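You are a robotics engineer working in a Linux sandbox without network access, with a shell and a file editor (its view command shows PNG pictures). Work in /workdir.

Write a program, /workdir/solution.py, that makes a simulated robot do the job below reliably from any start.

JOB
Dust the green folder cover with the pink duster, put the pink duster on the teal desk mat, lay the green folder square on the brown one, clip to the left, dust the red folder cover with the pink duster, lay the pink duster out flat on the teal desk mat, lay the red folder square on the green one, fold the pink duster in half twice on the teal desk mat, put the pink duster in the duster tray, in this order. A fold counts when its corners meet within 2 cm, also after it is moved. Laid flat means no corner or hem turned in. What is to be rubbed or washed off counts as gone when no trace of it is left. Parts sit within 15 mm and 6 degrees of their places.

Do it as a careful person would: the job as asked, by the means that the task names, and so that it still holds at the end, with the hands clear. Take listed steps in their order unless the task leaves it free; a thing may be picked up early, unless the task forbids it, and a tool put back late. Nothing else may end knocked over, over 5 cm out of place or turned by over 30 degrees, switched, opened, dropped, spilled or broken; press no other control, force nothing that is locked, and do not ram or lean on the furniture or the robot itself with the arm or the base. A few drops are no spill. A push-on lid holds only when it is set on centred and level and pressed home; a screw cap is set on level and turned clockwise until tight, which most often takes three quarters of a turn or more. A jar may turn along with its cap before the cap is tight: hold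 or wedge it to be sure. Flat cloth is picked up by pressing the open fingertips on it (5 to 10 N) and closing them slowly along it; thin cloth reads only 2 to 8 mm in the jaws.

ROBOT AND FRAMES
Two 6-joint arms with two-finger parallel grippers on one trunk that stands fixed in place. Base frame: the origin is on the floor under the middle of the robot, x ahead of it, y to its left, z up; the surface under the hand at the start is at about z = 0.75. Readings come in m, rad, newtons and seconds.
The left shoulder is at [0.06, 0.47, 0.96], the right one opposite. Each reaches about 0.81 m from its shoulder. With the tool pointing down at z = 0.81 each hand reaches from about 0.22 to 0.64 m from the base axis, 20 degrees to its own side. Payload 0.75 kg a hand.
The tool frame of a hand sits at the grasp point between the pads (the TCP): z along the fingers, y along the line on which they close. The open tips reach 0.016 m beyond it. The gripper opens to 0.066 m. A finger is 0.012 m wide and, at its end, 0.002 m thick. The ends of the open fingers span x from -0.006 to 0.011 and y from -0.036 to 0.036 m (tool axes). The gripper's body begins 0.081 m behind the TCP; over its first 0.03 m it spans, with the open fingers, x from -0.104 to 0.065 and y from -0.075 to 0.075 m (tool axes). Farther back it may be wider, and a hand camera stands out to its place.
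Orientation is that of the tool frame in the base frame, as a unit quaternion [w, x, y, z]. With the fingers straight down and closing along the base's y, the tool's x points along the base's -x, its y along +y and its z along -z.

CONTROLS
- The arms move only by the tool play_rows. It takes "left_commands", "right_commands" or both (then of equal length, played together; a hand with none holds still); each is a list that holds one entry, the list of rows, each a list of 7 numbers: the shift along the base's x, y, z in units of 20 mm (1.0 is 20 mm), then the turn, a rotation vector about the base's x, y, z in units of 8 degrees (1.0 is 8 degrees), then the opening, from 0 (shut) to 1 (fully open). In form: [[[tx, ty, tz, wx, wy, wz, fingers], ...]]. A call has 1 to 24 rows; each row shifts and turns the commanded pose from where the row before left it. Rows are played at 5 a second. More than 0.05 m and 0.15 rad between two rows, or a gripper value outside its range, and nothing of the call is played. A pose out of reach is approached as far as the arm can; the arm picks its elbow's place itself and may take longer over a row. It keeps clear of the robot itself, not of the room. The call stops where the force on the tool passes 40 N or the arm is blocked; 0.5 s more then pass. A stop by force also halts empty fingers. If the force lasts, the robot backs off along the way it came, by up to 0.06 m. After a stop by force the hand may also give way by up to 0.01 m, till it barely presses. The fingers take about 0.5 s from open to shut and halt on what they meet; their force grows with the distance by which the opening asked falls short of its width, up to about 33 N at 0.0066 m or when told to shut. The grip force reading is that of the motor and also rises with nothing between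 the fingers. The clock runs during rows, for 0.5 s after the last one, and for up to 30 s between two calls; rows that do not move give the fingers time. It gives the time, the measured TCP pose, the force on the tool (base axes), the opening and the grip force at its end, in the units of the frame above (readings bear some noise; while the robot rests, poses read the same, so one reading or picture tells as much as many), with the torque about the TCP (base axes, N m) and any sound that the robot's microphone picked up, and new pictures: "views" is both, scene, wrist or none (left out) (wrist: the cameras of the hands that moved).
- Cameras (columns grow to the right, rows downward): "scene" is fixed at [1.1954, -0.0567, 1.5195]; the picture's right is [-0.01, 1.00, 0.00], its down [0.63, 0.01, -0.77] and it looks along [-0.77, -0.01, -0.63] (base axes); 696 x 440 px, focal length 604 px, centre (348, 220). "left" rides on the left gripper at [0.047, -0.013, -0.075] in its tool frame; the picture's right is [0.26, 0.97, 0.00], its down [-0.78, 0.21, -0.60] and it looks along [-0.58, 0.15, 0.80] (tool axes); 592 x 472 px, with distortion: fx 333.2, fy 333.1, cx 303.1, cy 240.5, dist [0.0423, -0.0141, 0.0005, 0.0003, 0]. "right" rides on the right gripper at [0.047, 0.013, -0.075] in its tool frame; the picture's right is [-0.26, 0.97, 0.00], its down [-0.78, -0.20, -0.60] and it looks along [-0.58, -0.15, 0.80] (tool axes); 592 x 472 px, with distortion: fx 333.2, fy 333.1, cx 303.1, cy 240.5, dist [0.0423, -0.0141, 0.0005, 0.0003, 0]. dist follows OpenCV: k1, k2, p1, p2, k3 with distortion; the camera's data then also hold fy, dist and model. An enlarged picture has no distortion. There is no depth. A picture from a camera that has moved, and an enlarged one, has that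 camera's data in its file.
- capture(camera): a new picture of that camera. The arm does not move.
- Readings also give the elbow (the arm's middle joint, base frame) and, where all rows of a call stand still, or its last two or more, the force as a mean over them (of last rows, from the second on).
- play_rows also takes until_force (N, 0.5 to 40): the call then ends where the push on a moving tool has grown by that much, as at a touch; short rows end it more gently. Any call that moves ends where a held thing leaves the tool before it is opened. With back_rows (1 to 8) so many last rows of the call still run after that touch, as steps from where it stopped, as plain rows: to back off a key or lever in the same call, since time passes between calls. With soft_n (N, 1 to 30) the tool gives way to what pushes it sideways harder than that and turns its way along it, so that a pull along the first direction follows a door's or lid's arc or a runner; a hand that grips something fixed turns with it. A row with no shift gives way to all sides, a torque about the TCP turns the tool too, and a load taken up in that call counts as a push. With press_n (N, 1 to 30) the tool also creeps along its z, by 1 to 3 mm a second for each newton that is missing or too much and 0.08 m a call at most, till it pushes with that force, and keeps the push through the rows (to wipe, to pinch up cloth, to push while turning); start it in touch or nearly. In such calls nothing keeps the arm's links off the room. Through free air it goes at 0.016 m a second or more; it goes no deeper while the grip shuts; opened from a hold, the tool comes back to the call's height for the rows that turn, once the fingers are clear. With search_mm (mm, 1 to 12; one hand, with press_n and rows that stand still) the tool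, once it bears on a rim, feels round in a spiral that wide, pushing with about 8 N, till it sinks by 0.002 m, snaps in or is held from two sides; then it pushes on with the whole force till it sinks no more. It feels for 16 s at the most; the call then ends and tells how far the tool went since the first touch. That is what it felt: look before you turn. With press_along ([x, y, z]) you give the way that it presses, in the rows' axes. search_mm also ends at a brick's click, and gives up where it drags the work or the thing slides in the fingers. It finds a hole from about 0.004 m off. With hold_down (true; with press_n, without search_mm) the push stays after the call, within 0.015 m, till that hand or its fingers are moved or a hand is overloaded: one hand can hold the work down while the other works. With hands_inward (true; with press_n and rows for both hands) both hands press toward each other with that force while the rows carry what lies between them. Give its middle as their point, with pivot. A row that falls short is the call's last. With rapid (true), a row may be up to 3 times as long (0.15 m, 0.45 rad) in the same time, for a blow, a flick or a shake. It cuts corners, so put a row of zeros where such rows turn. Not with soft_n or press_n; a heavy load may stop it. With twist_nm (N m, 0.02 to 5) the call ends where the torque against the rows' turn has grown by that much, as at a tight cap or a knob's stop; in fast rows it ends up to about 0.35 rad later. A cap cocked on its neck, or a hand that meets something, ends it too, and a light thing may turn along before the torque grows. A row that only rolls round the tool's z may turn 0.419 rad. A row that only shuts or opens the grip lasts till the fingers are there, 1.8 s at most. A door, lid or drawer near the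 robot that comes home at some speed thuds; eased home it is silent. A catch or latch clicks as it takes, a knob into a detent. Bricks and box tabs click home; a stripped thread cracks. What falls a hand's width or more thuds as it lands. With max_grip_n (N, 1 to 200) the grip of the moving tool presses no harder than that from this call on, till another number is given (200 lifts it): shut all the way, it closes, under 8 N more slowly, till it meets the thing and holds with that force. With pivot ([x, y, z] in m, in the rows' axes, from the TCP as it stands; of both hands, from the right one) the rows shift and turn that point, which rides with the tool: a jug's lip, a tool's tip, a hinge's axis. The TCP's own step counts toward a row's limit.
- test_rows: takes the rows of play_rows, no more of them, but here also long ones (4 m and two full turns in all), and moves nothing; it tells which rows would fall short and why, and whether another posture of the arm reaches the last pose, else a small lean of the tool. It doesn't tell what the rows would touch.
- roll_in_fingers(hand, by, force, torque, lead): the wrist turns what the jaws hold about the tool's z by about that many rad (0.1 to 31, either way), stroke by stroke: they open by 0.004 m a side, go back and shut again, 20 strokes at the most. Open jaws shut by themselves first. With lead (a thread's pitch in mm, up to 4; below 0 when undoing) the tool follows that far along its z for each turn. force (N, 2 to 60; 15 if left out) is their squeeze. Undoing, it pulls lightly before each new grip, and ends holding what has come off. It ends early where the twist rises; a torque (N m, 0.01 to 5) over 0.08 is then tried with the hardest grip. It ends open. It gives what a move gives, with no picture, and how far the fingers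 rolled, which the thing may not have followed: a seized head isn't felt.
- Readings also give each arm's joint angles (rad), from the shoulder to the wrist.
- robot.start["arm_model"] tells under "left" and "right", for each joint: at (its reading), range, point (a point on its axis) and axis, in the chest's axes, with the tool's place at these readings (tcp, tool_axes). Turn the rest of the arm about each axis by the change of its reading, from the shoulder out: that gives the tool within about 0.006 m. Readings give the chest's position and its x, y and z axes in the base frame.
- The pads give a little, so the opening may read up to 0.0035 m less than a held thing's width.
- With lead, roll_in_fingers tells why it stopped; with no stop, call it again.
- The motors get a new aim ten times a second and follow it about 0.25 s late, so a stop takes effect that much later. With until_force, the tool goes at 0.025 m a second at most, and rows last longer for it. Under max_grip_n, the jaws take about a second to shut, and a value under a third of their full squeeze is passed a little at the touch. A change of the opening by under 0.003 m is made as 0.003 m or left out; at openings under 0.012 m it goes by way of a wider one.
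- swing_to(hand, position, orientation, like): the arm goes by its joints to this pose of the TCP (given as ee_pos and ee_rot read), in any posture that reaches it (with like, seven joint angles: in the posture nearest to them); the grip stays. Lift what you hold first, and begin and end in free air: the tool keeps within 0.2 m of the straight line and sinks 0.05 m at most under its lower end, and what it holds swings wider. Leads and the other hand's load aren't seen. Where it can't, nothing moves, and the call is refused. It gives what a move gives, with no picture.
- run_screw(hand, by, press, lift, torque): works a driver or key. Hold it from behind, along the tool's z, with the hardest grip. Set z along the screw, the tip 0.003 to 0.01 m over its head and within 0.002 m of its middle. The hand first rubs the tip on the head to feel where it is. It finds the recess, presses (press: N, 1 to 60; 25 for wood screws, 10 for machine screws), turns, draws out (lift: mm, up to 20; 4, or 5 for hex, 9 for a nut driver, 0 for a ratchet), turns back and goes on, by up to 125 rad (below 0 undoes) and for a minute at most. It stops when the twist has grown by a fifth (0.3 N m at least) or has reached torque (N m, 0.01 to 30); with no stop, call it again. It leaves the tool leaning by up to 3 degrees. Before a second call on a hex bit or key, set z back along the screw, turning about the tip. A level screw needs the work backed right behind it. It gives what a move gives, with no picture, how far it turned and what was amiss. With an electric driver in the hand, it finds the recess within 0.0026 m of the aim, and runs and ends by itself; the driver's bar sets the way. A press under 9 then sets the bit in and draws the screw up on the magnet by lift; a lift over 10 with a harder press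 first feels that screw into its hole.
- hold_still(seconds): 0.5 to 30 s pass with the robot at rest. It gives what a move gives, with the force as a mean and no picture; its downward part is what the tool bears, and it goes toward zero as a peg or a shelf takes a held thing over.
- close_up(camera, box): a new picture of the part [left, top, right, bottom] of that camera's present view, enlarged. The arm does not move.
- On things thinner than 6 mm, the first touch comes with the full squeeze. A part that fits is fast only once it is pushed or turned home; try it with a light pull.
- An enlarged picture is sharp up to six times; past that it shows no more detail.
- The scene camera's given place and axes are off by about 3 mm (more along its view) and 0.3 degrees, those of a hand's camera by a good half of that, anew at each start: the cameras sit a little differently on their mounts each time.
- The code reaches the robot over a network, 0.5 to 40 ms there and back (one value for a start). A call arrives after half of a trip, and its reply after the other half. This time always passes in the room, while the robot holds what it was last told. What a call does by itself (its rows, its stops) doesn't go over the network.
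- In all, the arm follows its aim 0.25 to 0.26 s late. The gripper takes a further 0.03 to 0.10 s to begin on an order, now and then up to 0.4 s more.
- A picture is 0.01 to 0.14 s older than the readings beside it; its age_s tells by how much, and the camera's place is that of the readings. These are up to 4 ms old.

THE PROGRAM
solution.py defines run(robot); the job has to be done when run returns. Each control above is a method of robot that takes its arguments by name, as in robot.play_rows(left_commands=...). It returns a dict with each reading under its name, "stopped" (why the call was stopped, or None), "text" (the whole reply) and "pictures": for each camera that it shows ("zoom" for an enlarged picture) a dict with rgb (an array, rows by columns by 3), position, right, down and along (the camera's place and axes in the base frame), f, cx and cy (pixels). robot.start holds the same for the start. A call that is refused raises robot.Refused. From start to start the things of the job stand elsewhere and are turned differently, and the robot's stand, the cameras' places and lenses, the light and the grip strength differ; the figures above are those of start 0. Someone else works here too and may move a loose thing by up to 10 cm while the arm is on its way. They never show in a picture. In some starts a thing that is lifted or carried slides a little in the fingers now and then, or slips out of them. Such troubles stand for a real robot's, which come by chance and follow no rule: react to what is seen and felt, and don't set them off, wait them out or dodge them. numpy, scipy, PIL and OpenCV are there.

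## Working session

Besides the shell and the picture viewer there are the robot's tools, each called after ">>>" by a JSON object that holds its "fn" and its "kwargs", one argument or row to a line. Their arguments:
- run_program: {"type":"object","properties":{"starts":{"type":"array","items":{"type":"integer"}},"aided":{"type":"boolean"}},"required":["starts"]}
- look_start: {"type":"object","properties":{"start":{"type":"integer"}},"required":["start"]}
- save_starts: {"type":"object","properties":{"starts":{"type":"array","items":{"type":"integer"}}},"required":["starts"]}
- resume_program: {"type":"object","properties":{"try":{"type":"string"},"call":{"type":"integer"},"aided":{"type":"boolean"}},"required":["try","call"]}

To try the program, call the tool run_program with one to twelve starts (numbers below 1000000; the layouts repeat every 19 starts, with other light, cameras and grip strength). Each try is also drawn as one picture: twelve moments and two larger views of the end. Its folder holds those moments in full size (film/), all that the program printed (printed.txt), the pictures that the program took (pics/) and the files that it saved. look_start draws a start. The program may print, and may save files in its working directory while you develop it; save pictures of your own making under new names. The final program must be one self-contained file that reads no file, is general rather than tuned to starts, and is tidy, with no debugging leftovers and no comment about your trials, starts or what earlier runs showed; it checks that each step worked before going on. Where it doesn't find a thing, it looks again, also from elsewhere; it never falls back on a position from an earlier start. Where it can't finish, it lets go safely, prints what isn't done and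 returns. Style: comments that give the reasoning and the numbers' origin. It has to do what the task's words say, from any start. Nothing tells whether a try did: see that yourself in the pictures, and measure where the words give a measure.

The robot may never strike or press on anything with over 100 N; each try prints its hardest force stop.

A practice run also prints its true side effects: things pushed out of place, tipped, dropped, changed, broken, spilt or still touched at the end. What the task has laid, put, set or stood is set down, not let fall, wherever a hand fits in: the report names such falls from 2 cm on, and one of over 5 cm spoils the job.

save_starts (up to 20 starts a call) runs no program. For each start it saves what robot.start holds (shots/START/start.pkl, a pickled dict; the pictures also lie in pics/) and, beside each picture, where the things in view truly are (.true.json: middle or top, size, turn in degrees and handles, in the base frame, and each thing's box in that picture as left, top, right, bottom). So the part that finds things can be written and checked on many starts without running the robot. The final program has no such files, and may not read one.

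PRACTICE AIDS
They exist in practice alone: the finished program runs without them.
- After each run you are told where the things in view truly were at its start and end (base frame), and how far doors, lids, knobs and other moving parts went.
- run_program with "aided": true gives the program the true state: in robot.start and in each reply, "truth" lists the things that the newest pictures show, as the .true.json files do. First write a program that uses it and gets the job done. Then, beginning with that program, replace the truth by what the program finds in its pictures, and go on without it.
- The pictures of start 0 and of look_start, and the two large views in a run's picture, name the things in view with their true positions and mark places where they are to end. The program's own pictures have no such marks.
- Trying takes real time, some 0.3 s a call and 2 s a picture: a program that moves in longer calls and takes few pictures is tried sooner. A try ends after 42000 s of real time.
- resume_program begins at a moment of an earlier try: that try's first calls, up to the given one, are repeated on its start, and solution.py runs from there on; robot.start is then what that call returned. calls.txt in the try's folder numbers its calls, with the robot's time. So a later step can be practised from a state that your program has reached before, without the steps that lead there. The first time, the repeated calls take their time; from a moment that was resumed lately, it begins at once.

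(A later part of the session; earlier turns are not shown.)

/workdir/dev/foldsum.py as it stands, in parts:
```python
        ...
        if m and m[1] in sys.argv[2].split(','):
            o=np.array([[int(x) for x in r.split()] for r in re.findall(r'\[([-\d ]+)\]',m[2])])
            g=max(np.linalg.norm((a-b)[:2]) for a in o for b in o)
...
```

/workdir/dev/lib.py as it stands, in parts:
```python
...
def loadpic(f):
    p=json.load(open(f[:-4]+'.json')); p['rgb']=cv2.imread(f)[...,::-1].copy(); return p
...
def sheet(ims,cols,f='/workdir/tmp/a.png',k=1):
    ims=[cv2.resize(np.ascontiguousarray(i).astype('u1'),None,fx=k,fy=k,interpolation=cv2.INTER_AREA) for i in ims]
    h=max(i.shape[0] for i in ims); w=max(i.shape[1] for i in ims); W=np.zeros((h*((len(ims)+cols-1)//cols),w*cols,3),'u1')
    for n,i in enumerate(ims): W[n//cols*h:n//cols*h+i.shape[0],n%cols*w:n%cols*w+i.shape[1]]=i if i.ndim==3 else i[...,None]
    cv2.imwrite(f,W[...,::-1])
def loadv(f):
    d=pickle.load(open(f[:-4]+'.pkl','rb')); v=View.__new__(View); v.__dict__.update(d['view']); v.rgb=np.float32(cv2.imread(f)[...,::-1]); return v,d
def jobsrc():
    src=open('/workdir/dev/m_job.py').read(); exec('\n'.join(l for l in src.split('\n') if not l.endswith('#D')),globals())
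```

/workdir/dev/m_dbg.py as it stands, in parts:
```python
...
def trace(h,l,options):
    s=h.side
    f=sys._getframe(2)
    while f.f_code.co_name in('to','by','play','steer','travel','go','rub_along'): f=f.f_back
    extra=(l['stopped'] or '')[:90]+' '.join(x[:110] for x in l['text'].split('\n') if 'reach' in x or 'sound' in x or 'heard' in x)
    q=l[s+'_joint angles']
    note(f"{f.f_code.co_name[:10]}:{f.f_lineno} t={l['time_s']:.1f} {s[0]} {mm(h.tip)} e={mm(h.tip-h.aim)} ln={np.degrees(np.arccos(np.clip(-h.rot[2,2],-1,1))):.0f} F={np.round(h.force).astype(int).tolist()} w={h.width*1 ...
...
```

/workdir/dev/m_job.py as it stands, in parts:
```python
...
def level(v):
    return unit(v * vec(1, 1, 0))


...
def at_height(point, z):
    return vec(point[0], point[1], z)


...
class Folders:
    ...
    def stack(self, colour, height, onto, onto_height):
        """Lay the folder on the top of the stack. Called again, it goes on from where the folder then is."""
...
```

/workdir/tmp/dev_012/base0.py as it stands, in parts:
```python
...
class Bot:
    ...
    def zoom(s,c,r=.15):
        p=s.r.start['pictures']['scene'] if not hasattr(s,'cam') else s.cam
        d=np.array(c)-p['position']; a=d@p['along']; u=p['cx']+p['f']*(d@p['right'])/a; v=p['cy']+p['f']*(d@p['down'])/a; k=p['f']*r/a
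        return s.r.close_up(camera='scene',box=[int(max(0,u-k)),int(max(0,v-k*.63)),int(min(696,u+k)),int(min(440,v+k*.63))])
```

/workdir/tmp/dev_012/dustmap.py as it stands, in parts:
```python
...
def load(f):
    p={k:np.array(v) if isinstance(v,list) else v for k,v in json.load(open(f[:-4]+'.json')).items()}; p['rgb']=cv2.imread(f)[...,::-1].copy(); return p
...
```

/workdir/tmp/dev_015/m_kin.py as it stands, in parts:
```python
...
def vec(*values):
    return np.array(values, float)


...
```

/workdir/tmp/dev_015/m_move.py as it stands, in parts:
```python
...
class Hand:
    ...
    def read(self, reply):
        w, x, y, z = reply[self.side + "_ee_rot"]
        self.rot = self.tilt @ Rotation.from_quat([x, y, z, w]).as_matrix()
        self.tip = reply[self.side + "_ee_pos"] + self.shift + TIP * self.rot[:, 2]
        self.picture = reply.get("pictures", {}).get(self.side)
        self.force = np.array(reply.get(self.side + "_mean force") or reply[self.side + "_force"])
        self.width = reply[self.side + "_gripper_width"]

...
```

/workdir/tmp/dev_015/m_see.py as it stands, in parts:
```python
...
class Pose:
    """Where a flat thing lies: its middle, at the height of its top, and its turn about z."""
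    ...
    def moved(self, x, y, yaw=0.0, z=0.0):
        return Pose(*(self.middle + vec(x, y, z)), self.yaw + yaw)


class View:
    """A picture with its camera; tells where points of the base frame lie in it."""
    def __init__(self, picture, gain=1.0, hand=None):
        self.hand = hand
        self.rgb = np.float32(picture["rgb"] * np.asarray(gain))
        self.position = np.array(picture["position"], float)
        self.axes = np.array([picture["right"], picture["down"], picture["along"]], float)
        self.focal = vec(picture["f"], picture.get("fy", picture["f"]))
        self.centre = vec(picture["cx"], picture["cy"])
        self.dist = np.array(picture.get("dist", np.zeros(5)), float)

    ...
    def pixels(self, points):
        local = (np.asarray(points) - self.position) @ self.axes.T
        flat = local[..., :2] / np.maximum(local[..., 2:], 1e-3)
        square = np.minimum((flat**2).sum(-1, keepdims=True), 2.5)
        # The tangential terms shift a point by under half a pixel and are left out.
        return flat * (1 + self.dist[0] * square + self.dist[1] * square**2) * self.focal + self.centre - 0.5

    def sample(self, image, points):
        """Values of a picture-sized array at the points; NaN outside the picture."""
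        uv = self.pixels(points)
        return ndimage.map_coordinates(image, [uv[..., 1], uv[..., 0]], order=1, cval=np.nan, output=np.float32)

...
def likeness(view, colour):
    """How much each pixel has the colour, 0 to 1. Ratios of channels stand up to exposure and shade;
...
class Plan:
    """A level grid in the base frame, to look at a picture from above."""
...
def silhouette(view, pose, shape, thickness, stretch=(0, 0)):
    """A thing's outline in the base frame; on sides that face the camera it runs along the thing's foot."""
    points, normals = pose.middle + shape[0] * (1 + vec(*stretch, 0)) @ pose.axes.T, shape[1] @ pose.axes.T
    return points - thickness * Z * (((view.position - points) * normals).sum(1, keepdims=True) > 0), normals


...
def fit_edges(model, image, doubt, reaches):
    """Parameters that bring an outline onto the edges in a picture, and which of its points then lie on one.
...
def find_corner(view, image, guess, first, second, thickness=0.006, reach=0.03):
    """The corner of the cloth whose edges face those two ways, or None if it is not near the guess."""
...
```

View /workdir/tmp/a.png

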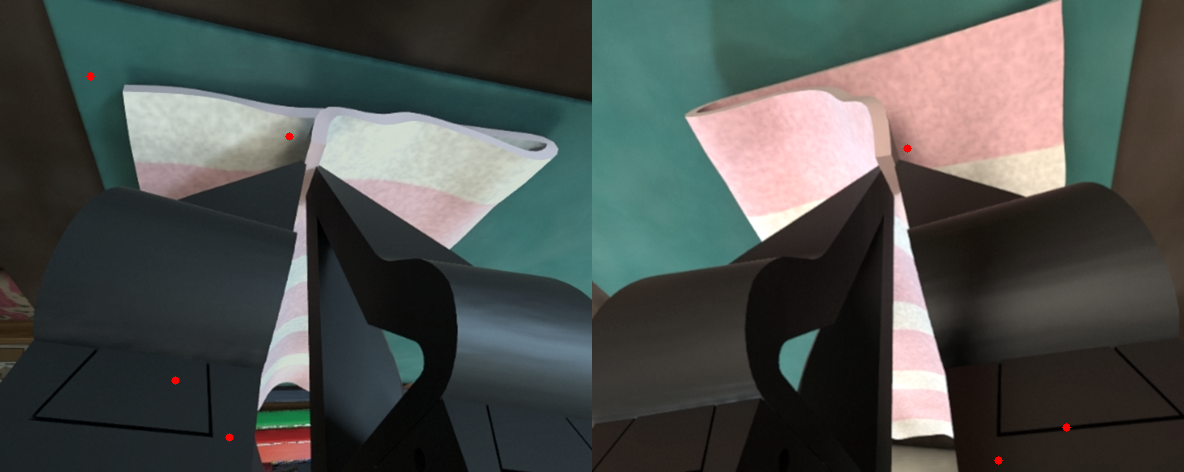

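```bash
cd /workdir; cat > /tmp/d.py <<'E'
exec(open('/workdir/dev/lib.py').read())
PATCHES = np.array([(u, v) for u in np.linspace(-0.164, 0.164, 10) for v in np.linspace(-0.093, 0.0775, 6)])
def grey(f):
    view,d=loadv(f); c=Pose.__new__(Pose); c.__dict__.update(d['truth']['cover'])
    spots = Plan(Pose(0, 0, 0, 0), -0.010, 0.0101, -0.010, 0.0101, 0.002).points.reshape(-1, 3)
    pts = c.middle + (np.c_[PATCHES, np.zeros(len(PATCHES))][:, None] + spots) @ c.axes.T
    col = np.array([np.median(view.sample(view.rgb[..., k], pts), axis=1) for k in range(3)])
    return np.nan_to_num(col.min(0) / col.max(0)),c.middle[2]
for r in sorted(glob.glob('/workdir/runs/016_*')):
    G=[grey(f) for f in sorted(glob.glob(r+'/v*cover*.png'))]
    for z,n in((.813,'g'),(.799,'r')):
        g=[x for x,h in G if abs(h-z)<.002]
        if len(g)<2: continue
        d=g[0]-g[1]; s=f"{r[-4:]} {n} before {np.percentile(g[0],[0,50,100])*100} drop {np.percentile(d,[0,5,50])*100} at {divmod(int(d.argmin()),6)} |"
        for a,b in list(zip(g[1:],g[2:]))[:3]:
            d=a-b; d=d-np.median(d); s+=f" {d.max()*1000:.0f}@{divmod(int(d.argmax()),6)}/{d.min()*1000:.0f}"
        print(s)
E
python /tmp/d.py
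```

```text
1900 g before [29.8 41.3 48.2] drop [ 9.2 10.6 16. ] at (7, 1) | 9@(0, 5)/-10 8@(7, 2)/-8 6@(1, 4)/-8
1900 r before [31.  35.5 40.2] drop [ 6.8  9.5 12.2] at (4, 0) | 6@(5, 4)/-4 5@(4, 4)/-6
1901 g before [30.1 41.9 49.1] drop [-0.5  1.1 13. ] at (0, 2) | 81@(1, 5)/-5 70@(1, 1)/-7 182@(0, 0)/-5
1901 r before [31.7 36.2 41.5] drop [-0.4 -0.3  7.8] at (0, 2) | 107@(4, 4)/-6 17@(2, 1)/-6 24@(3, 5)/-6
1902 g before [31.8 43.4 50.4] drop [ 9.4 10.3 14.7] at (7, 1) | 5@(5, 2)/-4 7@(0, 4)/-5
1903 g before [32.7 42.4 96.5] drop [-5.8 -0.6 13.5] at (9, 1) | 99@(8, 1)/-153 12@(9, 5)/-65 632@(6, 5)/-612
1904 g before [36.4 44.7 51.4] drop [ 0.3  9.1 13.4] at (8, 4) | 15@(7, 0)/-10 13@(6, 2)/-6 8@(9, 2)/-11
1904 r before [31.6 37.3 42.5] drop [-0.3  1.5 10. ] at (0, 5) | 7@(0, 2)/-7 46@(3, 5)/-9 55@(0, 2)/-5
1905 g before [32.9 42.9 50.1] drop [ 4.3  8.9 13.7] at (8, 2) | 25@(2, 1)/-18 16@(0, 0)/-17 5@(6, 5)/-14
1905 r before [31.9 36.9 42.1] drop [ 5.   7.2 11.6] at (8, 1) | 3@(9, 1)/-5 8@(7, 0)/-3
1906 g before [30.8 42.4 49.5] drop [ 4.5  7.1 15.2] at (0, 5) | 144@(0, 4)/-10 79@(0, 3)/-9 8@(1, 1)/-5
1909 g before [30.3 42.1 49.1] drop [ 5.9 10.3 15.9] at (0, 5) | 5@(2, 0)/-6 6@(6, 2)/-4
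1910 g before [30.7 42.1 47.4] drop [10.  10.9 15.6] at (7, 1) | 6@(2, 3)/-10 7@(1, 1)/-6 6@(7, 0)/-7
1910 r before [33.7 37.8 43.6] drop [ 7.4  9.6 12.5] at (4, 0) | 8@(1, 0)/-4 4@(1, 5)/-4
1911 g before [29.8 41.9 49. ] drop [ 8.7 10.2 15.6] at (0, 2) | 85@(0, 3)/-7 8@(0, 0)/-10
1913 g before [28.5 41.  48.7] drop [ 9.  10.9 15.5] at (4, 4) | 7@(9, 1)/-5 5@(4, 3)/-5
1915 g before [31.4 42.5 50.6] drop [ 9.  10.1 15.3] at (7, 1) | 6@(0, 5)/-6 4@(6, 5)/-6 6@(3, 3)/-7
1915 r before [32.5 37.1 42.1] drop [ 4.5  7.7 12.1] at (0, 4) | 67@(0, 4)/-3 3@(9, 4)/-3
```

```bash
cd /workdir; cat > /tmp/d2.py <<'E'
exec(open('/workdir/dev/lib.py').read())
def top(f):
    view,d=loadv(f); c=Pose.__new__(Pose); c.__dict__.update(d['truth']['cover'])
    pl=Plan(c,-.19,.19,-.125,.125,.001)
    return np.stack([view.sample(view.rgb[...,k],pl.points) for k in range(3)],-1),c.middle[2]
ims=[]
for s,z,idx in(('1911',.813,(0,1,3)),('1904',.799,(0,1,7))):
    T=[t for t,h in map(top,sorted(glob.glob(f'/workdir/runs/016_start{s}/v*cover*.png'))) if abs(h-z)<.002]
    for i in idx:
        t=cv2.GaussianBlur(np.nan_to_num(T[i]),(0,0),1.5)
        lo,hi=t.min(-1),t.max(-1)
        ims.append(np.hstack([np.clip((x-np.median(x))*4+128,0,255) for x in (lo,hi)]))
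sheet(ims,3,k=.9)
E
python /tmp/d2.py
```

```text
(no output)
```

View /workdir/tmp/a.png

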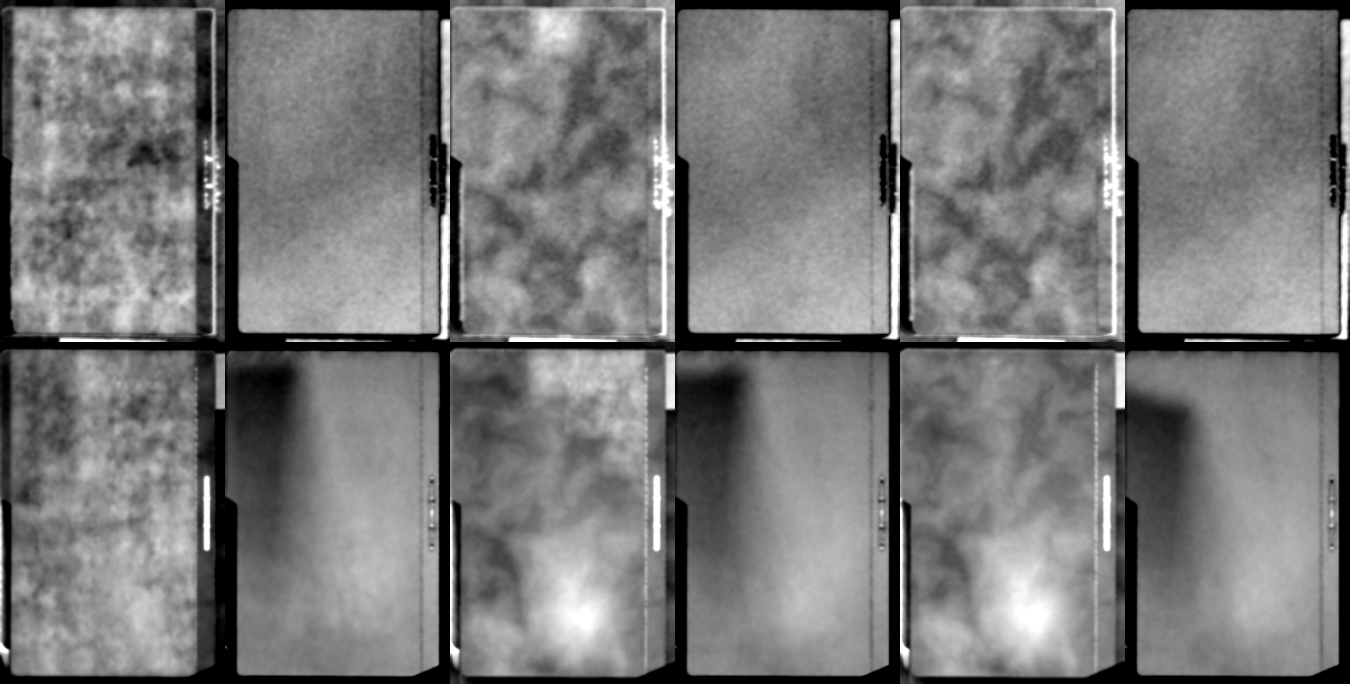

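```bash
cd /workdir; python - <<'E'
exec(open('dev/lib.py').read())
fs=sorted(glob.glob('runs/016_start1903/v*cover*.png'))
sheet([cv2.imread(f)[...,::-1] for f in (fs[0],fs[1],fs[3],fs[5])],2,k=.7)
P=[]
for s in list(range(19))+list(range(1000,1040)):
    p=json.load(open(f'shots/{s}/pics/000_scene.json')); P.append((s%19,s,*np.round(p['position'],2).tolist()))
print(sorted(P)[::1].__repr__().replace(', ',' '))
E
```

```text
[(0 0 1.2 -0.06 1.52) (0 1007 0.85 -0.62 1.58) (0 1026 1.22 -0.48 1.89) (1 1 1.19 -0.88 1.61) (1 1008 1.11 -0.4 1.54) (1 1027 1.19 -0.03 1.55) (2 2 0.85 -0.76 1.41) (2 1009 1.04 -0.25 1.65) (2 1028 0.85 -0.54 1.65) (3 3 1.04 -0.06 1.65) (3 1010 1.19 -0.05 1.47) (3 1029 1.18 -0.36 1.41) (4 4 1.08 -0.3 1.53) (4 1011 1.15 -0.42 1.92) (4 1030 1.1 -0.28 1.5) (5 5 0.92 -0.3 1.69) (5 1012 0.96 -0.36 1.64) (5 1031 1.0 -0.32 1.62) (6 6 1.17 -0.03 1.46) (6 1013 0.96 -0.58 1.54) (6 1032 1.18 -0.07 1.46) (7 7 1.19 -0.35 1.41) (7 1014 0.96 -0.45 1.62) (7 1033 1.29 -0.74 2.23) (8 8 1.03 -0.53 1.49) (8 1015 1.11 -0.41 1.5) (8 1034 1.06 -0.46 1.52) (9 9 1.18 -0.12 1.47) (9 1016 1.14 0.08 1.5) (9 1035 1.07 -0.44 1.52) (10 10 0.75 -0.85 1.42) (10 1017 0.36 -0.87 1.53) (10 1036 1.14 0.05 1.41) (11 11 1.14 -0.35 2.01) (11 1018 1.07 -0.74 1.86) (11 1037 1.06 -0.66 1.92) (12 12 0.94 -0.66 1.46) (12 1000 0.81 -0.73 1.49) (12 1019 0.76 -0.57 1.67) (12 1038 1.46 -0.22 1.73) (13 13 1.01 -0.47 1.62) (13 1001 1.09 -0.27 1.64) (13 1020 0.95 -0.72 1.44) (13 1039 1.06 -0.5 1.55) (14 14 1.46 0.12 1.59) (14 1002 1.29 -0.69 1.64) (14 1021 1.16 -0.32 1.4) (15 15 1.05 -0.28 1.63) (15 1003 0.81 -0.72 1.53) (15 1022 0.85 -0.75 1.47) (16 16 0.98 -0.76 1.89) (16 1004 1.13 -0.31 2.01) (16 1023 1.13 -0.36 1.5) (17 17 0.93 -0.62 1.53) (17 1005 0.66 -0.68 1.63) (17 1024 1.16 -0.43 1.44) (18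 18 1.45 0.53 1.57) (18 1006 0.99 -0.26 1.71) (18 1025 1.28 0.07 1.4)]
```

View /workdir/tmp/a.png

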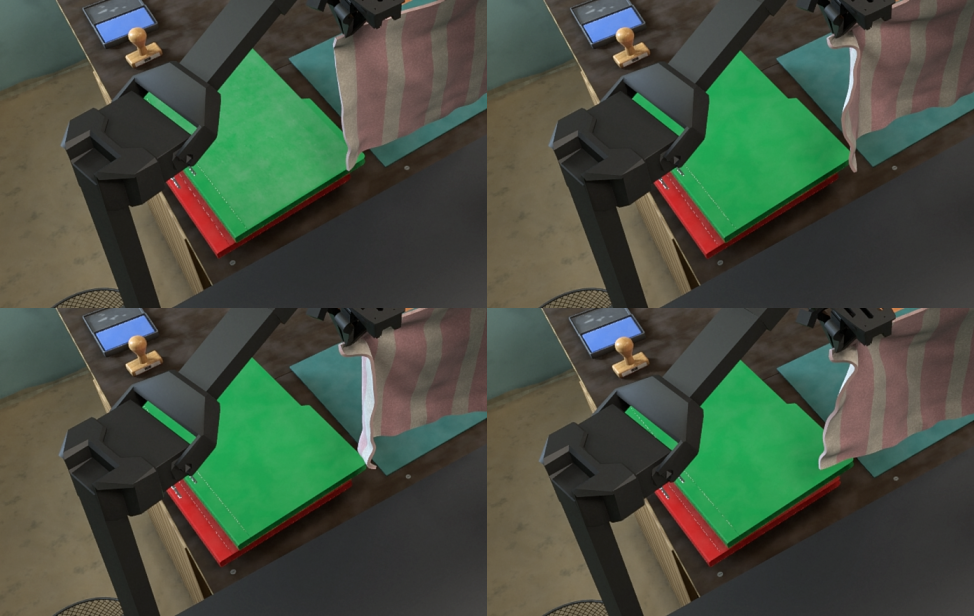

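```bash
cd /workdir; python - <<'E'
exec(open('dev/lib.py').read())
ims=[]
for s in('1900','1909','1904'):
  for tag in('low_right','over','placed_right','inspectA'):
    f=sorted(glob.glob(f'runs/016_start{s}/v*{tag}*.png'))[-1]
    v,d=loadv(f); im=v.rgb.clip(0,255).astype('u1').copy()
    b={'1900':(8,-3),'1909':(-4,-4),'1904':(-5,-3)}[s]
    for c,col in zip(d['truth']['pink duster']['own_corners'],((255,0,0),(0,255,0),(0,0,255),(255,255,0))): cv2.circle(im,tuple(int(x) for x in v.pixels(np.array(c)+vec(*b,0)/1000)),5,col,-1)
    ims.append(im)
sheet(ims,4,k=.6)
E
```

```text
(no output)
```

View /workdir/tmp/a.png

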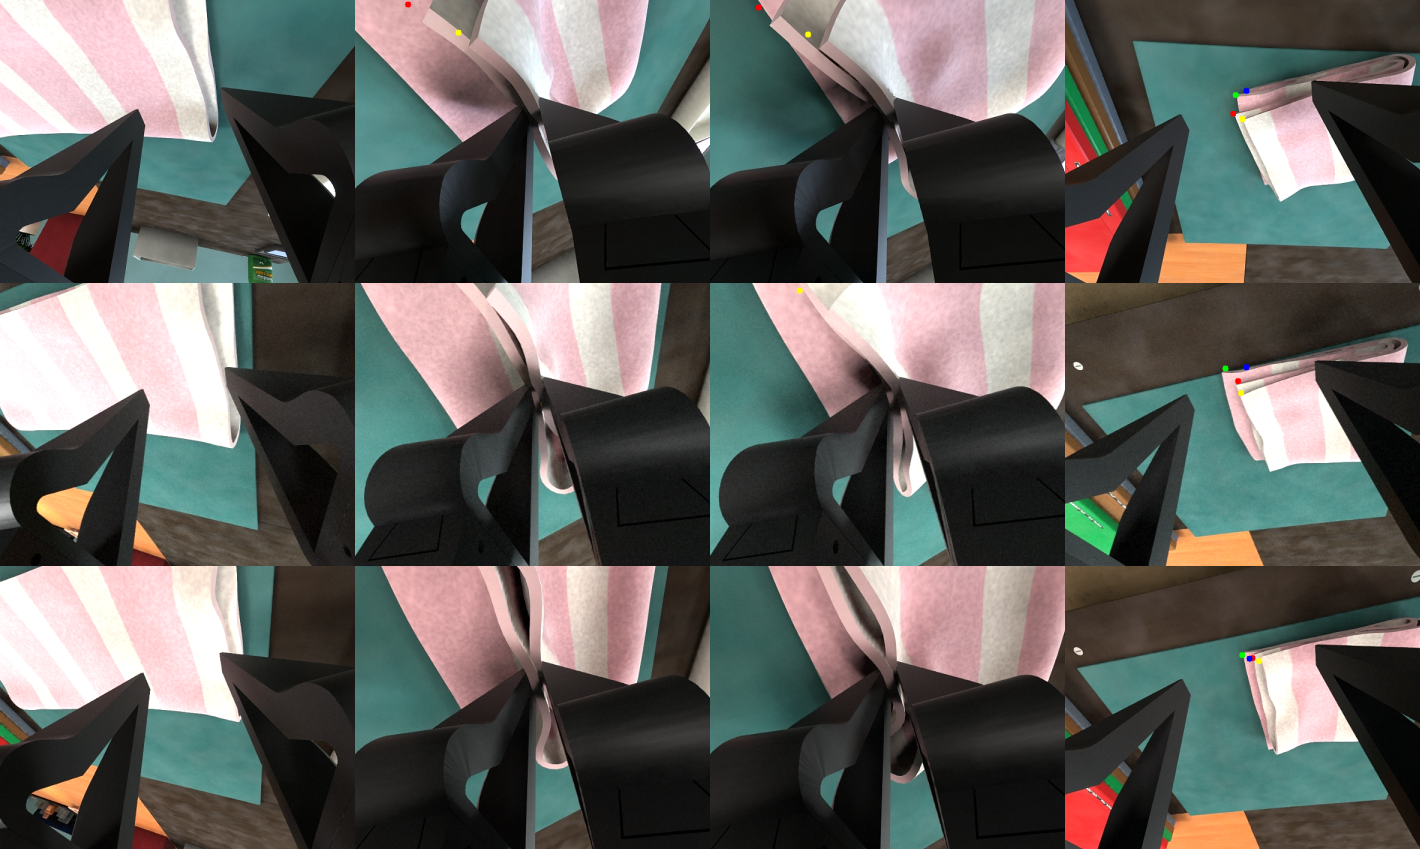

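```bash
cd /workdir; python - <<'E'
import json,glob
f=sorted(glob.glob('runs/016_start1909/pics/2[12]*zoom.json'))
print(f[:3]); print(open(f[0]).read()[:700])
E
ls runs/016_start1909/pics | tail -30 | tr '\n' ' '; ls runs | tr '\n' ' ' | cut -c1-1500; grep -c "## dragged" runs/01[25]*/trace.txt | tr '\n' ' '
```

```text
['runs/016_start1909/pics/210_zoom.json', 'runs/016_start1909/pics/211_zoom.json', 'runs/016_start1909/pics/215_zoom.json']
{"position": [1.162, -0.7169, 1.7991], "right": [0.5496, 0.8354, 0.0], "down": [0.5896, -0.3879, -0.7085], "along": [-0.5919, 0.3894, -0.7057], "f": 2633.2, "cx": 622.5, "cy": 82.8, "age_s": 0.121}
232_zoom.json 232_zoom.png 233_right.json 233_right.png 235_zoom.json 235_zoom.png 236_right.json 236_right.png 239_zoom.json 239_zoom.png 240_zoom.json 240_zoom.png 241_scene.json 241_scene.png 242_zoom.json 242_zoom.png 243_left.json 243_left.png 245_left.json 245_left.png 247_right.json 247_right.png 250_right.json 250_right.png 252_zoom.json 252_zoom.png 253_scene.json 253_scene.png 254_zoom.json 254_zoom.png 002_start0 003_start0 004_start0 005_start0 005_start2 005_start3 005_start7 006_start0 006_start15 006_start16 006_start2 006_start3 006_start7 006_start8 007_start0 007_start1 007_start10 007_start13 007_start15 007_start2 007_start3 007_start4 007_start5 007_start6 007_start7 007_start8 008_start0 008_start10 008_start13 008_start2 008_start4 008_start6 009_start0 009_start1 009_start16 009_start2 009_start7 009_start8 010_start0 010_start1 010_start16 010_start2 010_start3 010_start5 010_start6 010_start7 010_start8 010_start9 011_start0 011_start1 011_start10 011_start13 011_start16 011_start2 011_start5 011_start9 012_start0 012_start1 012_start10 012_start11 012_start13 012_start2 012_start3 012_start6 012_start8 012_start9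 015_start1017 015_start1140 015_start1141 015_start1142 015_start1143 015_start1144 015_start1145 015_start1146 015_start1149 015_start1151 015_start1153 015_start1155 016_start1900 016_start1901 016_start1902 016_start1903 016_start1904 016_start1905 016_start1906 016_start1909 016_start1910 016_start1911 016_start1913 016_start1915 
runs/012_start0/trace.txt:0 runs/012_start1/trace.txt:0 runs/012_start10/trace.txt:0 runs/012_start11/trace.txt:0 runs/012_start13/trace.txt:1 runs/012_start2/trace.txt:0 runs/012_start3/trace.txt:1 runs/012_start6/trace.txt:1 runs/012_start8/trace.txt:0 runs/012_start9/trace.txt:0 runs/015_start1017/trace.txt:1 runs/015_start1140/trace.txt:0 runs/015_start1141/trace.txt:0 runs/015_start1142/trace.txt:0 runs/015_start1143/trace.txt:0 runs/015_start1144/trace.txt:0 runs/015_start1145/trace.txt:1 runs/015_start1146/trace.txt:0 runs/015_start1149/trace.txt:0 runs/015_start1151/trace.txt:0 runs/015_start1153/trace.txt:1 runs/015_start1155/trace.txt:1 
```

```bash
cd /workdir; cat > /tmp/s.py <<'E'
exec(open('/workdir/dev/lib.py').read()); jobsrc()
ims=[]; rows=[]
for r in sorted(glob.glob('/workdir/runs/01[56]_*')):
    tr=open(r+'/trace.txt').read()
    if '## dragged' not in tr: continue
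    Z_=[(f,json.load(open(f[:-4]+'.json'))) for f in sorted(glob.glob(r+'/pics/*_zoom.png'))]
    print(r[-13:],[(f[-12:-9],int(j['f'])) for f,j in Z_[-24:]])
E
python /tmp/s.py | cut -c1-330 | sed "s/'//g; s/, / /g"
```

```text
015_start1017 [(202 1021) (204 1021) (208 2852) (209 1932) (210 1021) (214 1021) (218 1021) (220 1021) (222 1021) (224 2338) (225 1021) (227 1021) (232 1021) (234 1008) (237 1021) (238 1580) (241 1021) (245 1021) (248 1021) (250 1021) (252 1480) 
015_start1145 [(155 1090) (158 1090) (161 1090) (165 2509) (166 2955) (167 1090) (170 1090) (174 1090) (177 1090) (179 1090) (183 2509) (184 2988) (185 1090) (189 1090) (193 1090) (195 1090) (197 1090) (199 2770) (200 1090) (203 1090) (207 1090) 
015_start1153 [(127 882) (139 828) (140 748) (141 772) (143 828) (144 772) (150 772) (156 772) (159 772) (161 772) (165 2229) (166 1848) (167 772) (171 772) (175 772) (177 772) (179 772) (181 1983) (182 772) (185 772) (190 772) (194 841) (22
015_start1155 [(127 975) (139 1058) (140 882) (141 964) (143 1058) (144 964) (150 964) (156 964) (159 964) (161 964) (165 2784) (166 2605) (167 964) (171 964) (175 964) (177 964) (179 964) (181 2713) (182 964) (185 964) (189 964) (191 1162) (
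016_start1900 [(437 1103) (440 1103) (442 1103) (446 2922) (447 2440) (448 1103) (451 1103) (455 1103) (457 1103) (459 1103) (461 2607) (462 1103) (464 1103) (468 1103) (471 1156) (475 1103) (476 1437) (479 1103) (483 1103) (485 1103) (487 1103) 
016_start1904 [(652 1007) (655 1007) (657 1007) (662 2532) (663 2714) (664 1007) (667 1007) (671 1007) (673 1007) (675 1007) (677 2713) (678 1007) (680 1007) (684 1007) (687 1146) (690 1007) (691 1117) (694 1007) (698 1007) (700 1007) (702 1007) 
016_start1905 [(498 1090) (503 2799) (504 2645) (505 1090) (508 1090) (512 1090) (514 1090) (516 1090) (518 2767) (519 1090) (521 1090) (525 1090) (528 1192) (535 1090) (539 1090) (540 1126) (542 1155) (545 1090) (549 1090) (551 1090) (553 1090) 
016_start1909 [(185 1094) (187 1182) (188 1094) (193 1094) (200 1094) (203 1094) (205 1094) (209 3022) (210 2633) (211 1094) (215 1094) (219 1094) (221 1094) (223 1094) (225 2829) (226 1094) (228 1094) (232 1094) (235 1237) (239 1094) (240 1414) 
016_start1911 [(184 764) (187 813) (188 764) (193 764) (200 764) (203 764) (205 764) (209 2090) (210 1588) (211 764) (215 764) (219 764) (221 764) (223 764) (225 1766) (226 764) (228 764) (232 764) (235 773) (239 764) (240 1050) (242 883) (2
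016_start1915 [(459 834) (462 834) (466 2394) (467 1900) (468 834) (471 834) (475 834) (477 834) (479 834) (481 2157) (482 834) (484 834) (488 834) (491 954) (498 834) (502 834) (503 1140) (506 834) (511 834) (513 834) (515 834) (517 1041) (
```

```bash
cd /workdir; cat > /tmp/s.py <<'E'
exec(open('/workdir/dev/lib.py').read()); jobsrc()
def strip_end(view, guess, width, free_width):
    image = likeness(view, "pale")
    image = np.where(ndimage.binary_closing(image + likeness(view, "teal") > 0.4, iterations=2), image, np.nan) if not free_width else image
    along, across = np.arange(0.012, 0.10, 0.005), np.linspace(0.1, 0.85, 18)
    def model(change):
        wide = width + change[3]
        points = np.array([(0, v, 0) for v in along] + [(wide * u, 0, 0) for u in across] + [(wide, v + 0.01, 0) for v in along])
        normals = np.repeat([-X, -Y, X], [len(along), len(across), len(along)], 0)
        return view, *silhouette(view, guess.moved(*change[:3]), (points, normals), 0.010)
    scale = view.focal[0] / np.linalg.norm(view.position - guess.middle) / 1000
    change, found = fit_edges(model, image, vec(0.02, 0.02, 0.08, 0.02 if free_width else 1e-4), [int(r * scale) + 3 for r in (26, 14, 7, 3)])
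    return guess.moved(*change[:3]), width + change[3], found.reshape(3, -1).sum(1), model(change)[1], found
def cor(tr,tag):
    l=[l for l in tr.split('\n') if l.startswith('## '+tag+' ')][-1]
    return np.array([[int(x) for x in r.split()] for r in re.findall(r'\[([-\d ]+)\]',l)])/1000
ims=[]; rng=np.random.default_rng(0)
for r,a,b in (('015_start1017',210,225),('015_start1145',185,200),('015_start1153',167,182),('015_start1155',167,182),('016_start1900',448,462),('016_start1904',664,678),('016_start1905',505,519),('016_start1909',211,226),('016_start1911',211,226),('016_start1915',468,482)):
    tr=open(f'/workdir/runs/{r}/trace.txt').read(); o0,o1=cor(tr,'strip'),cor(tr,'dragged')
    v0,v1=[View(loadpic(f'/workdir/runs/{r}/pics/{n:03d}_zoom.png')) for n in(a,b)]
    yaw=np.arctan2(*(o0[3]-o0[2])[1::-1])-np.pi/2
    p0,w,n0,_,_=strip_end(v0,Pose(*o0[1,:2],.768,yaw),.14,True)
    out=[]
    for k in range(5):
        p1,_,n1,pts,found=strip_end(v1,Pose(*(p0.middle+o1[2]-o0[2])[:2]+rng.uniform(-.015,.015,2),.768,p0.yaw),w,False)
        out.append(((p1.middle-p0.middle)-(o1[1]+o1[2]-o0[1]-o0[2])/2)[:2]*1000)
    print(r,'w',round(w*1000),n0,n1,'dyaw',round(np.degrees(p1.yaw-p0.yaw),1),np.round(out).tolist())
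    im=v1.rgb.clip(0,255).astype('u1').copy()
    for (u,v),f in zip(v1.pixels(pts),found): cv2.circle(im,(int(u+.5),int(v+.5)),1,(255,255,0) if f else (255,0,0),-1)
    c=v1.pixels(pts).mean(0).astype(int); ims.append(im[max(c[1]-100,0):c[1]+100,max(c[0]-130,0):c[0]+130])
sheet(ims,5)
E
python /tmp/s.py
```

```text
015_start1017 w 133 [18 18 18] [18 18 18] dyaw -0.8 [[1.0, -6.0], [1.0, -6.0], [1.0, -6.0], [1.0, -6.0], [1.0, -6.0]]
015_start1145 w 133 [18 18 18] [ 4 18 17] dyaw -1.3 [[-0.0, 1.0], [-0.0, 1.0], [-0.0, 1.0], [-0.0, 1.0], [-0.0, 1.0]]
015_start1153 w 134 [18 15 15] [ 0 17 13] dyaw 1.9 [[-2.0, -8.0], [-2.0, -8.0], [-2.0, -8.0], [-2.0, -8.0], [-2.0, -8.0]]
015_start1155 w 133 [14 14 13] [ 0 18 14] dyaw -2.4 [[2.0, 2.0], [2.0, 2.0], [2.0, 2.0], [2.0, 2.0], [2.0, 2.0]]
016_start1900 w 129 [18  9 18] [14 14 18] dyaw -2.9 [[2.0, 1.0], [2.0, 1.0], [2.0, 1.0], [2.0, 1.0], [2.0, 1.0]]
016_start1904 w 126 [18 17 17] [ 0 18 18] dyaw -2.3 [[4.0, 3.0], [4.0, 3.0], [4.0, 3.0], [4.0, 3.0], [4.0, 3.0]]
016_start1905 w 126 [15 14 17] [ 0 18  7] dyaw -0.7 [[-0.0, 2.0], [-0.0, 2.0], [-0.0, 2.0], [-0.0, 2.0], [-0.0, 2.0]]
016_start1909 w 128 [18  8 17] [ 0 18 13] dyaw -0.2 [[7.0, -2.0], [7.0, -2.0], [7.0, -2.0], [7.0, -2.0], [7.0, -2.0]]
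016_start1911 w 132 [18 12 18] [18 18 18] dyaw -3.2 [[2.0, 0.0], [1.0, 0.0], [1.0, 0.0], [2.0, 0.0], [1.0, 0.0]]
016_start1915 w 129 [18 13 15] [ 9 17 18] dyaw -5.4 [[0.0, 4.0], [0.0, 4.0], [0.0, 4.0], [0.0, 4.0], [0.0, 4.0]]
```

View /workdir/tmp/a.png

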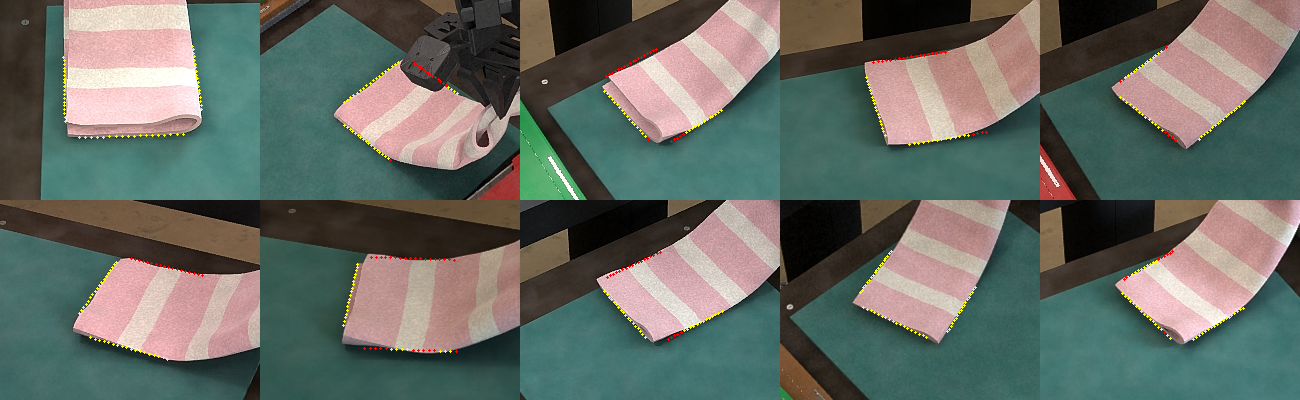

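```bash
cd /workdir; sed -i 's/^    image = np.where(ndimage.binary_closing.*$//; s/np.arange(0.012, 0.10, 0.005), np.linspace(0.1, 0.85, 18)/np.linspace(0.008, 0.06, 18), np.linspace(0.06, 0.6, 18)/' /tmp/s.py; cat >> /tmp/s.py <<'E'
for r,a,b in (('015_start1017',210,225),('015_start1145',185,200),('015_start1153',167,182),('015_start1155',167,182),('016_start1900',448,462),('016_start1904',664,678),('016_start1905',505,519),('016_start1909',211,226),('016_start1911',211,226),('016_start1915',468,482)):
    tr=open(f'/workdir/runs/{r}/trace.txt').read(); o0,o1=cor(tr,'strip'),cor(tr,'dragged')
    v0,v1=[View(loadpic(f'/workdir/runs/{r}/pics/{n:03d}_zoom.png')) for n in(a,b)]
    across=level(o0[3]-o0[2]); ahead=np.cross(across,Z)
    c=[find_corner(v,likeness(v,'pale'),at_height(o[1]+vec(.008,-.007,0),.766),-ahead,-across,.011,.025) for v,o in((v0,o0),(v1,o1))]
    print(r,[None if k is None else ((k-o[1])[:2]*1000).round().tolist() for k,o in zip(c,(o0,o1))],'c2-c1',(o0[2]-o0[1])[:2]*1000,(o1[2]-o1[1])[:2]*1000)
E
python /tmp/s.py | cut -c1-110
```

```text
015_start1017 w 133 [18 18 18] [18 18 18] dyaw -0.8 [[1.0, -6.0], [1.0, -6.0], [1.0, -6.0], [1.0, -6.0], [1.0,
015_start1145 w 133 [18 18 18] [12 18  0] dyaw -2.0 [[19.0, -1.0], [20.0, -0.0], [21.0, -0.0], [23.0, 2.0], [2
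015_start1153 w 133 [18 18 18] [12 18  8] dyaw 1.7 [[-0.0, -8.0], [-0.0, -8.0], [-0.0, -7.0], [-0.0, -8.0], [-
015_start1155 w 131 [16 14 13] [13 18 18] dyaw -3.3 [[4.0, 4.0], [4.0, 4.0], [4.0, 4.0], [4.0, 4.0], [4.0, 4.0
016_start1900 w 129 [18 17 18] [18 18 18] dyaw -3.3 [[1.0, 2.0], [1.0, 2.0], [1.0, 2.0], [1.0, 2.0], [1.0, 2.0
016_start1904 w 125 [17 16 18] [18 18 18] dyaw -2.4 [[3.0, 2.0], [3.0, 2.0], [3.0, 2.0], [3.0, 2.0], [3.0, 2.0
016_start1905 w 126 [12 18 18] [13 10 18] dyaw -6.4 [[-6.0, 7.0], [-6.0, 7.0], [-6.0, 7.0], [-6.0, 7.0], [-6.0
016_start1909 w 127 [18 16 18] [18 16 18] dyaw -3.5 [[2.0, 1.0], [2.0, 1.0], [3.0, 1.0], [2.0, 1.0], [3.0, 1.0
016_start1911 w 132 [18 18 18] [18 18 18] dyaw -4.0 [[1.0, 1.0], [0.0, 1.0], [0.0, 1.0], [0.0, 1.0], [0.0, 1.0
016_start1915 w 128 [18 18 18] [14 18 18] dyaw -6.1 [[-1.0, 5.0], [-1.0, 5.0], [-1.0, 5.0], [-1.0, 5.0], [-1.0
015_start1017 [[4.0, 3.0], [6.0, -8.0]] c2-c1 [3. 1.] [  3. -10.]
015_start1145 [[-1.0, -1.0], [21.0, -0.0]] c2-c1 [-2.  6.] [-3.  4.]
015_start1153 [[3.0, -3.0], [4.0, -19.0]] c2-c1 [4. 7.] [  5. -13.]
015_start1155 [[-5.0, 2.0], [-4.0, 3.0]] c2-c1 [4. 7.] [1. 0.]
016_start1900 [[5.0, 0.0], [6.0, -1.0]] c2-c1 [-4. 14.] [-3.  9.]
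016_start1904 [[-9.0, -3.0], [-6.0, -5.0]] c2-c1 [7. 9.] [6. 5.]
016_start1905 [[-5.0, -3.0], [-5.0, -4.0]] c2-c1 [ 1. 11.] [ 8. -9.]
016_start1909 [[-7.0, -1.0], [-5.0, -2.0]] c2-c1 [ 4. 12.] [ 4. 10.]
016_start1911 [[8.0, 4.0], [10.0, 4.0]] c2-c1 [-5. 14.] [-4. 12.]
016_start1915 [[-11.0, 5.0], [-11.0, 7.0]] c2-c1 [ 3. 10.] [4. 6.]
```

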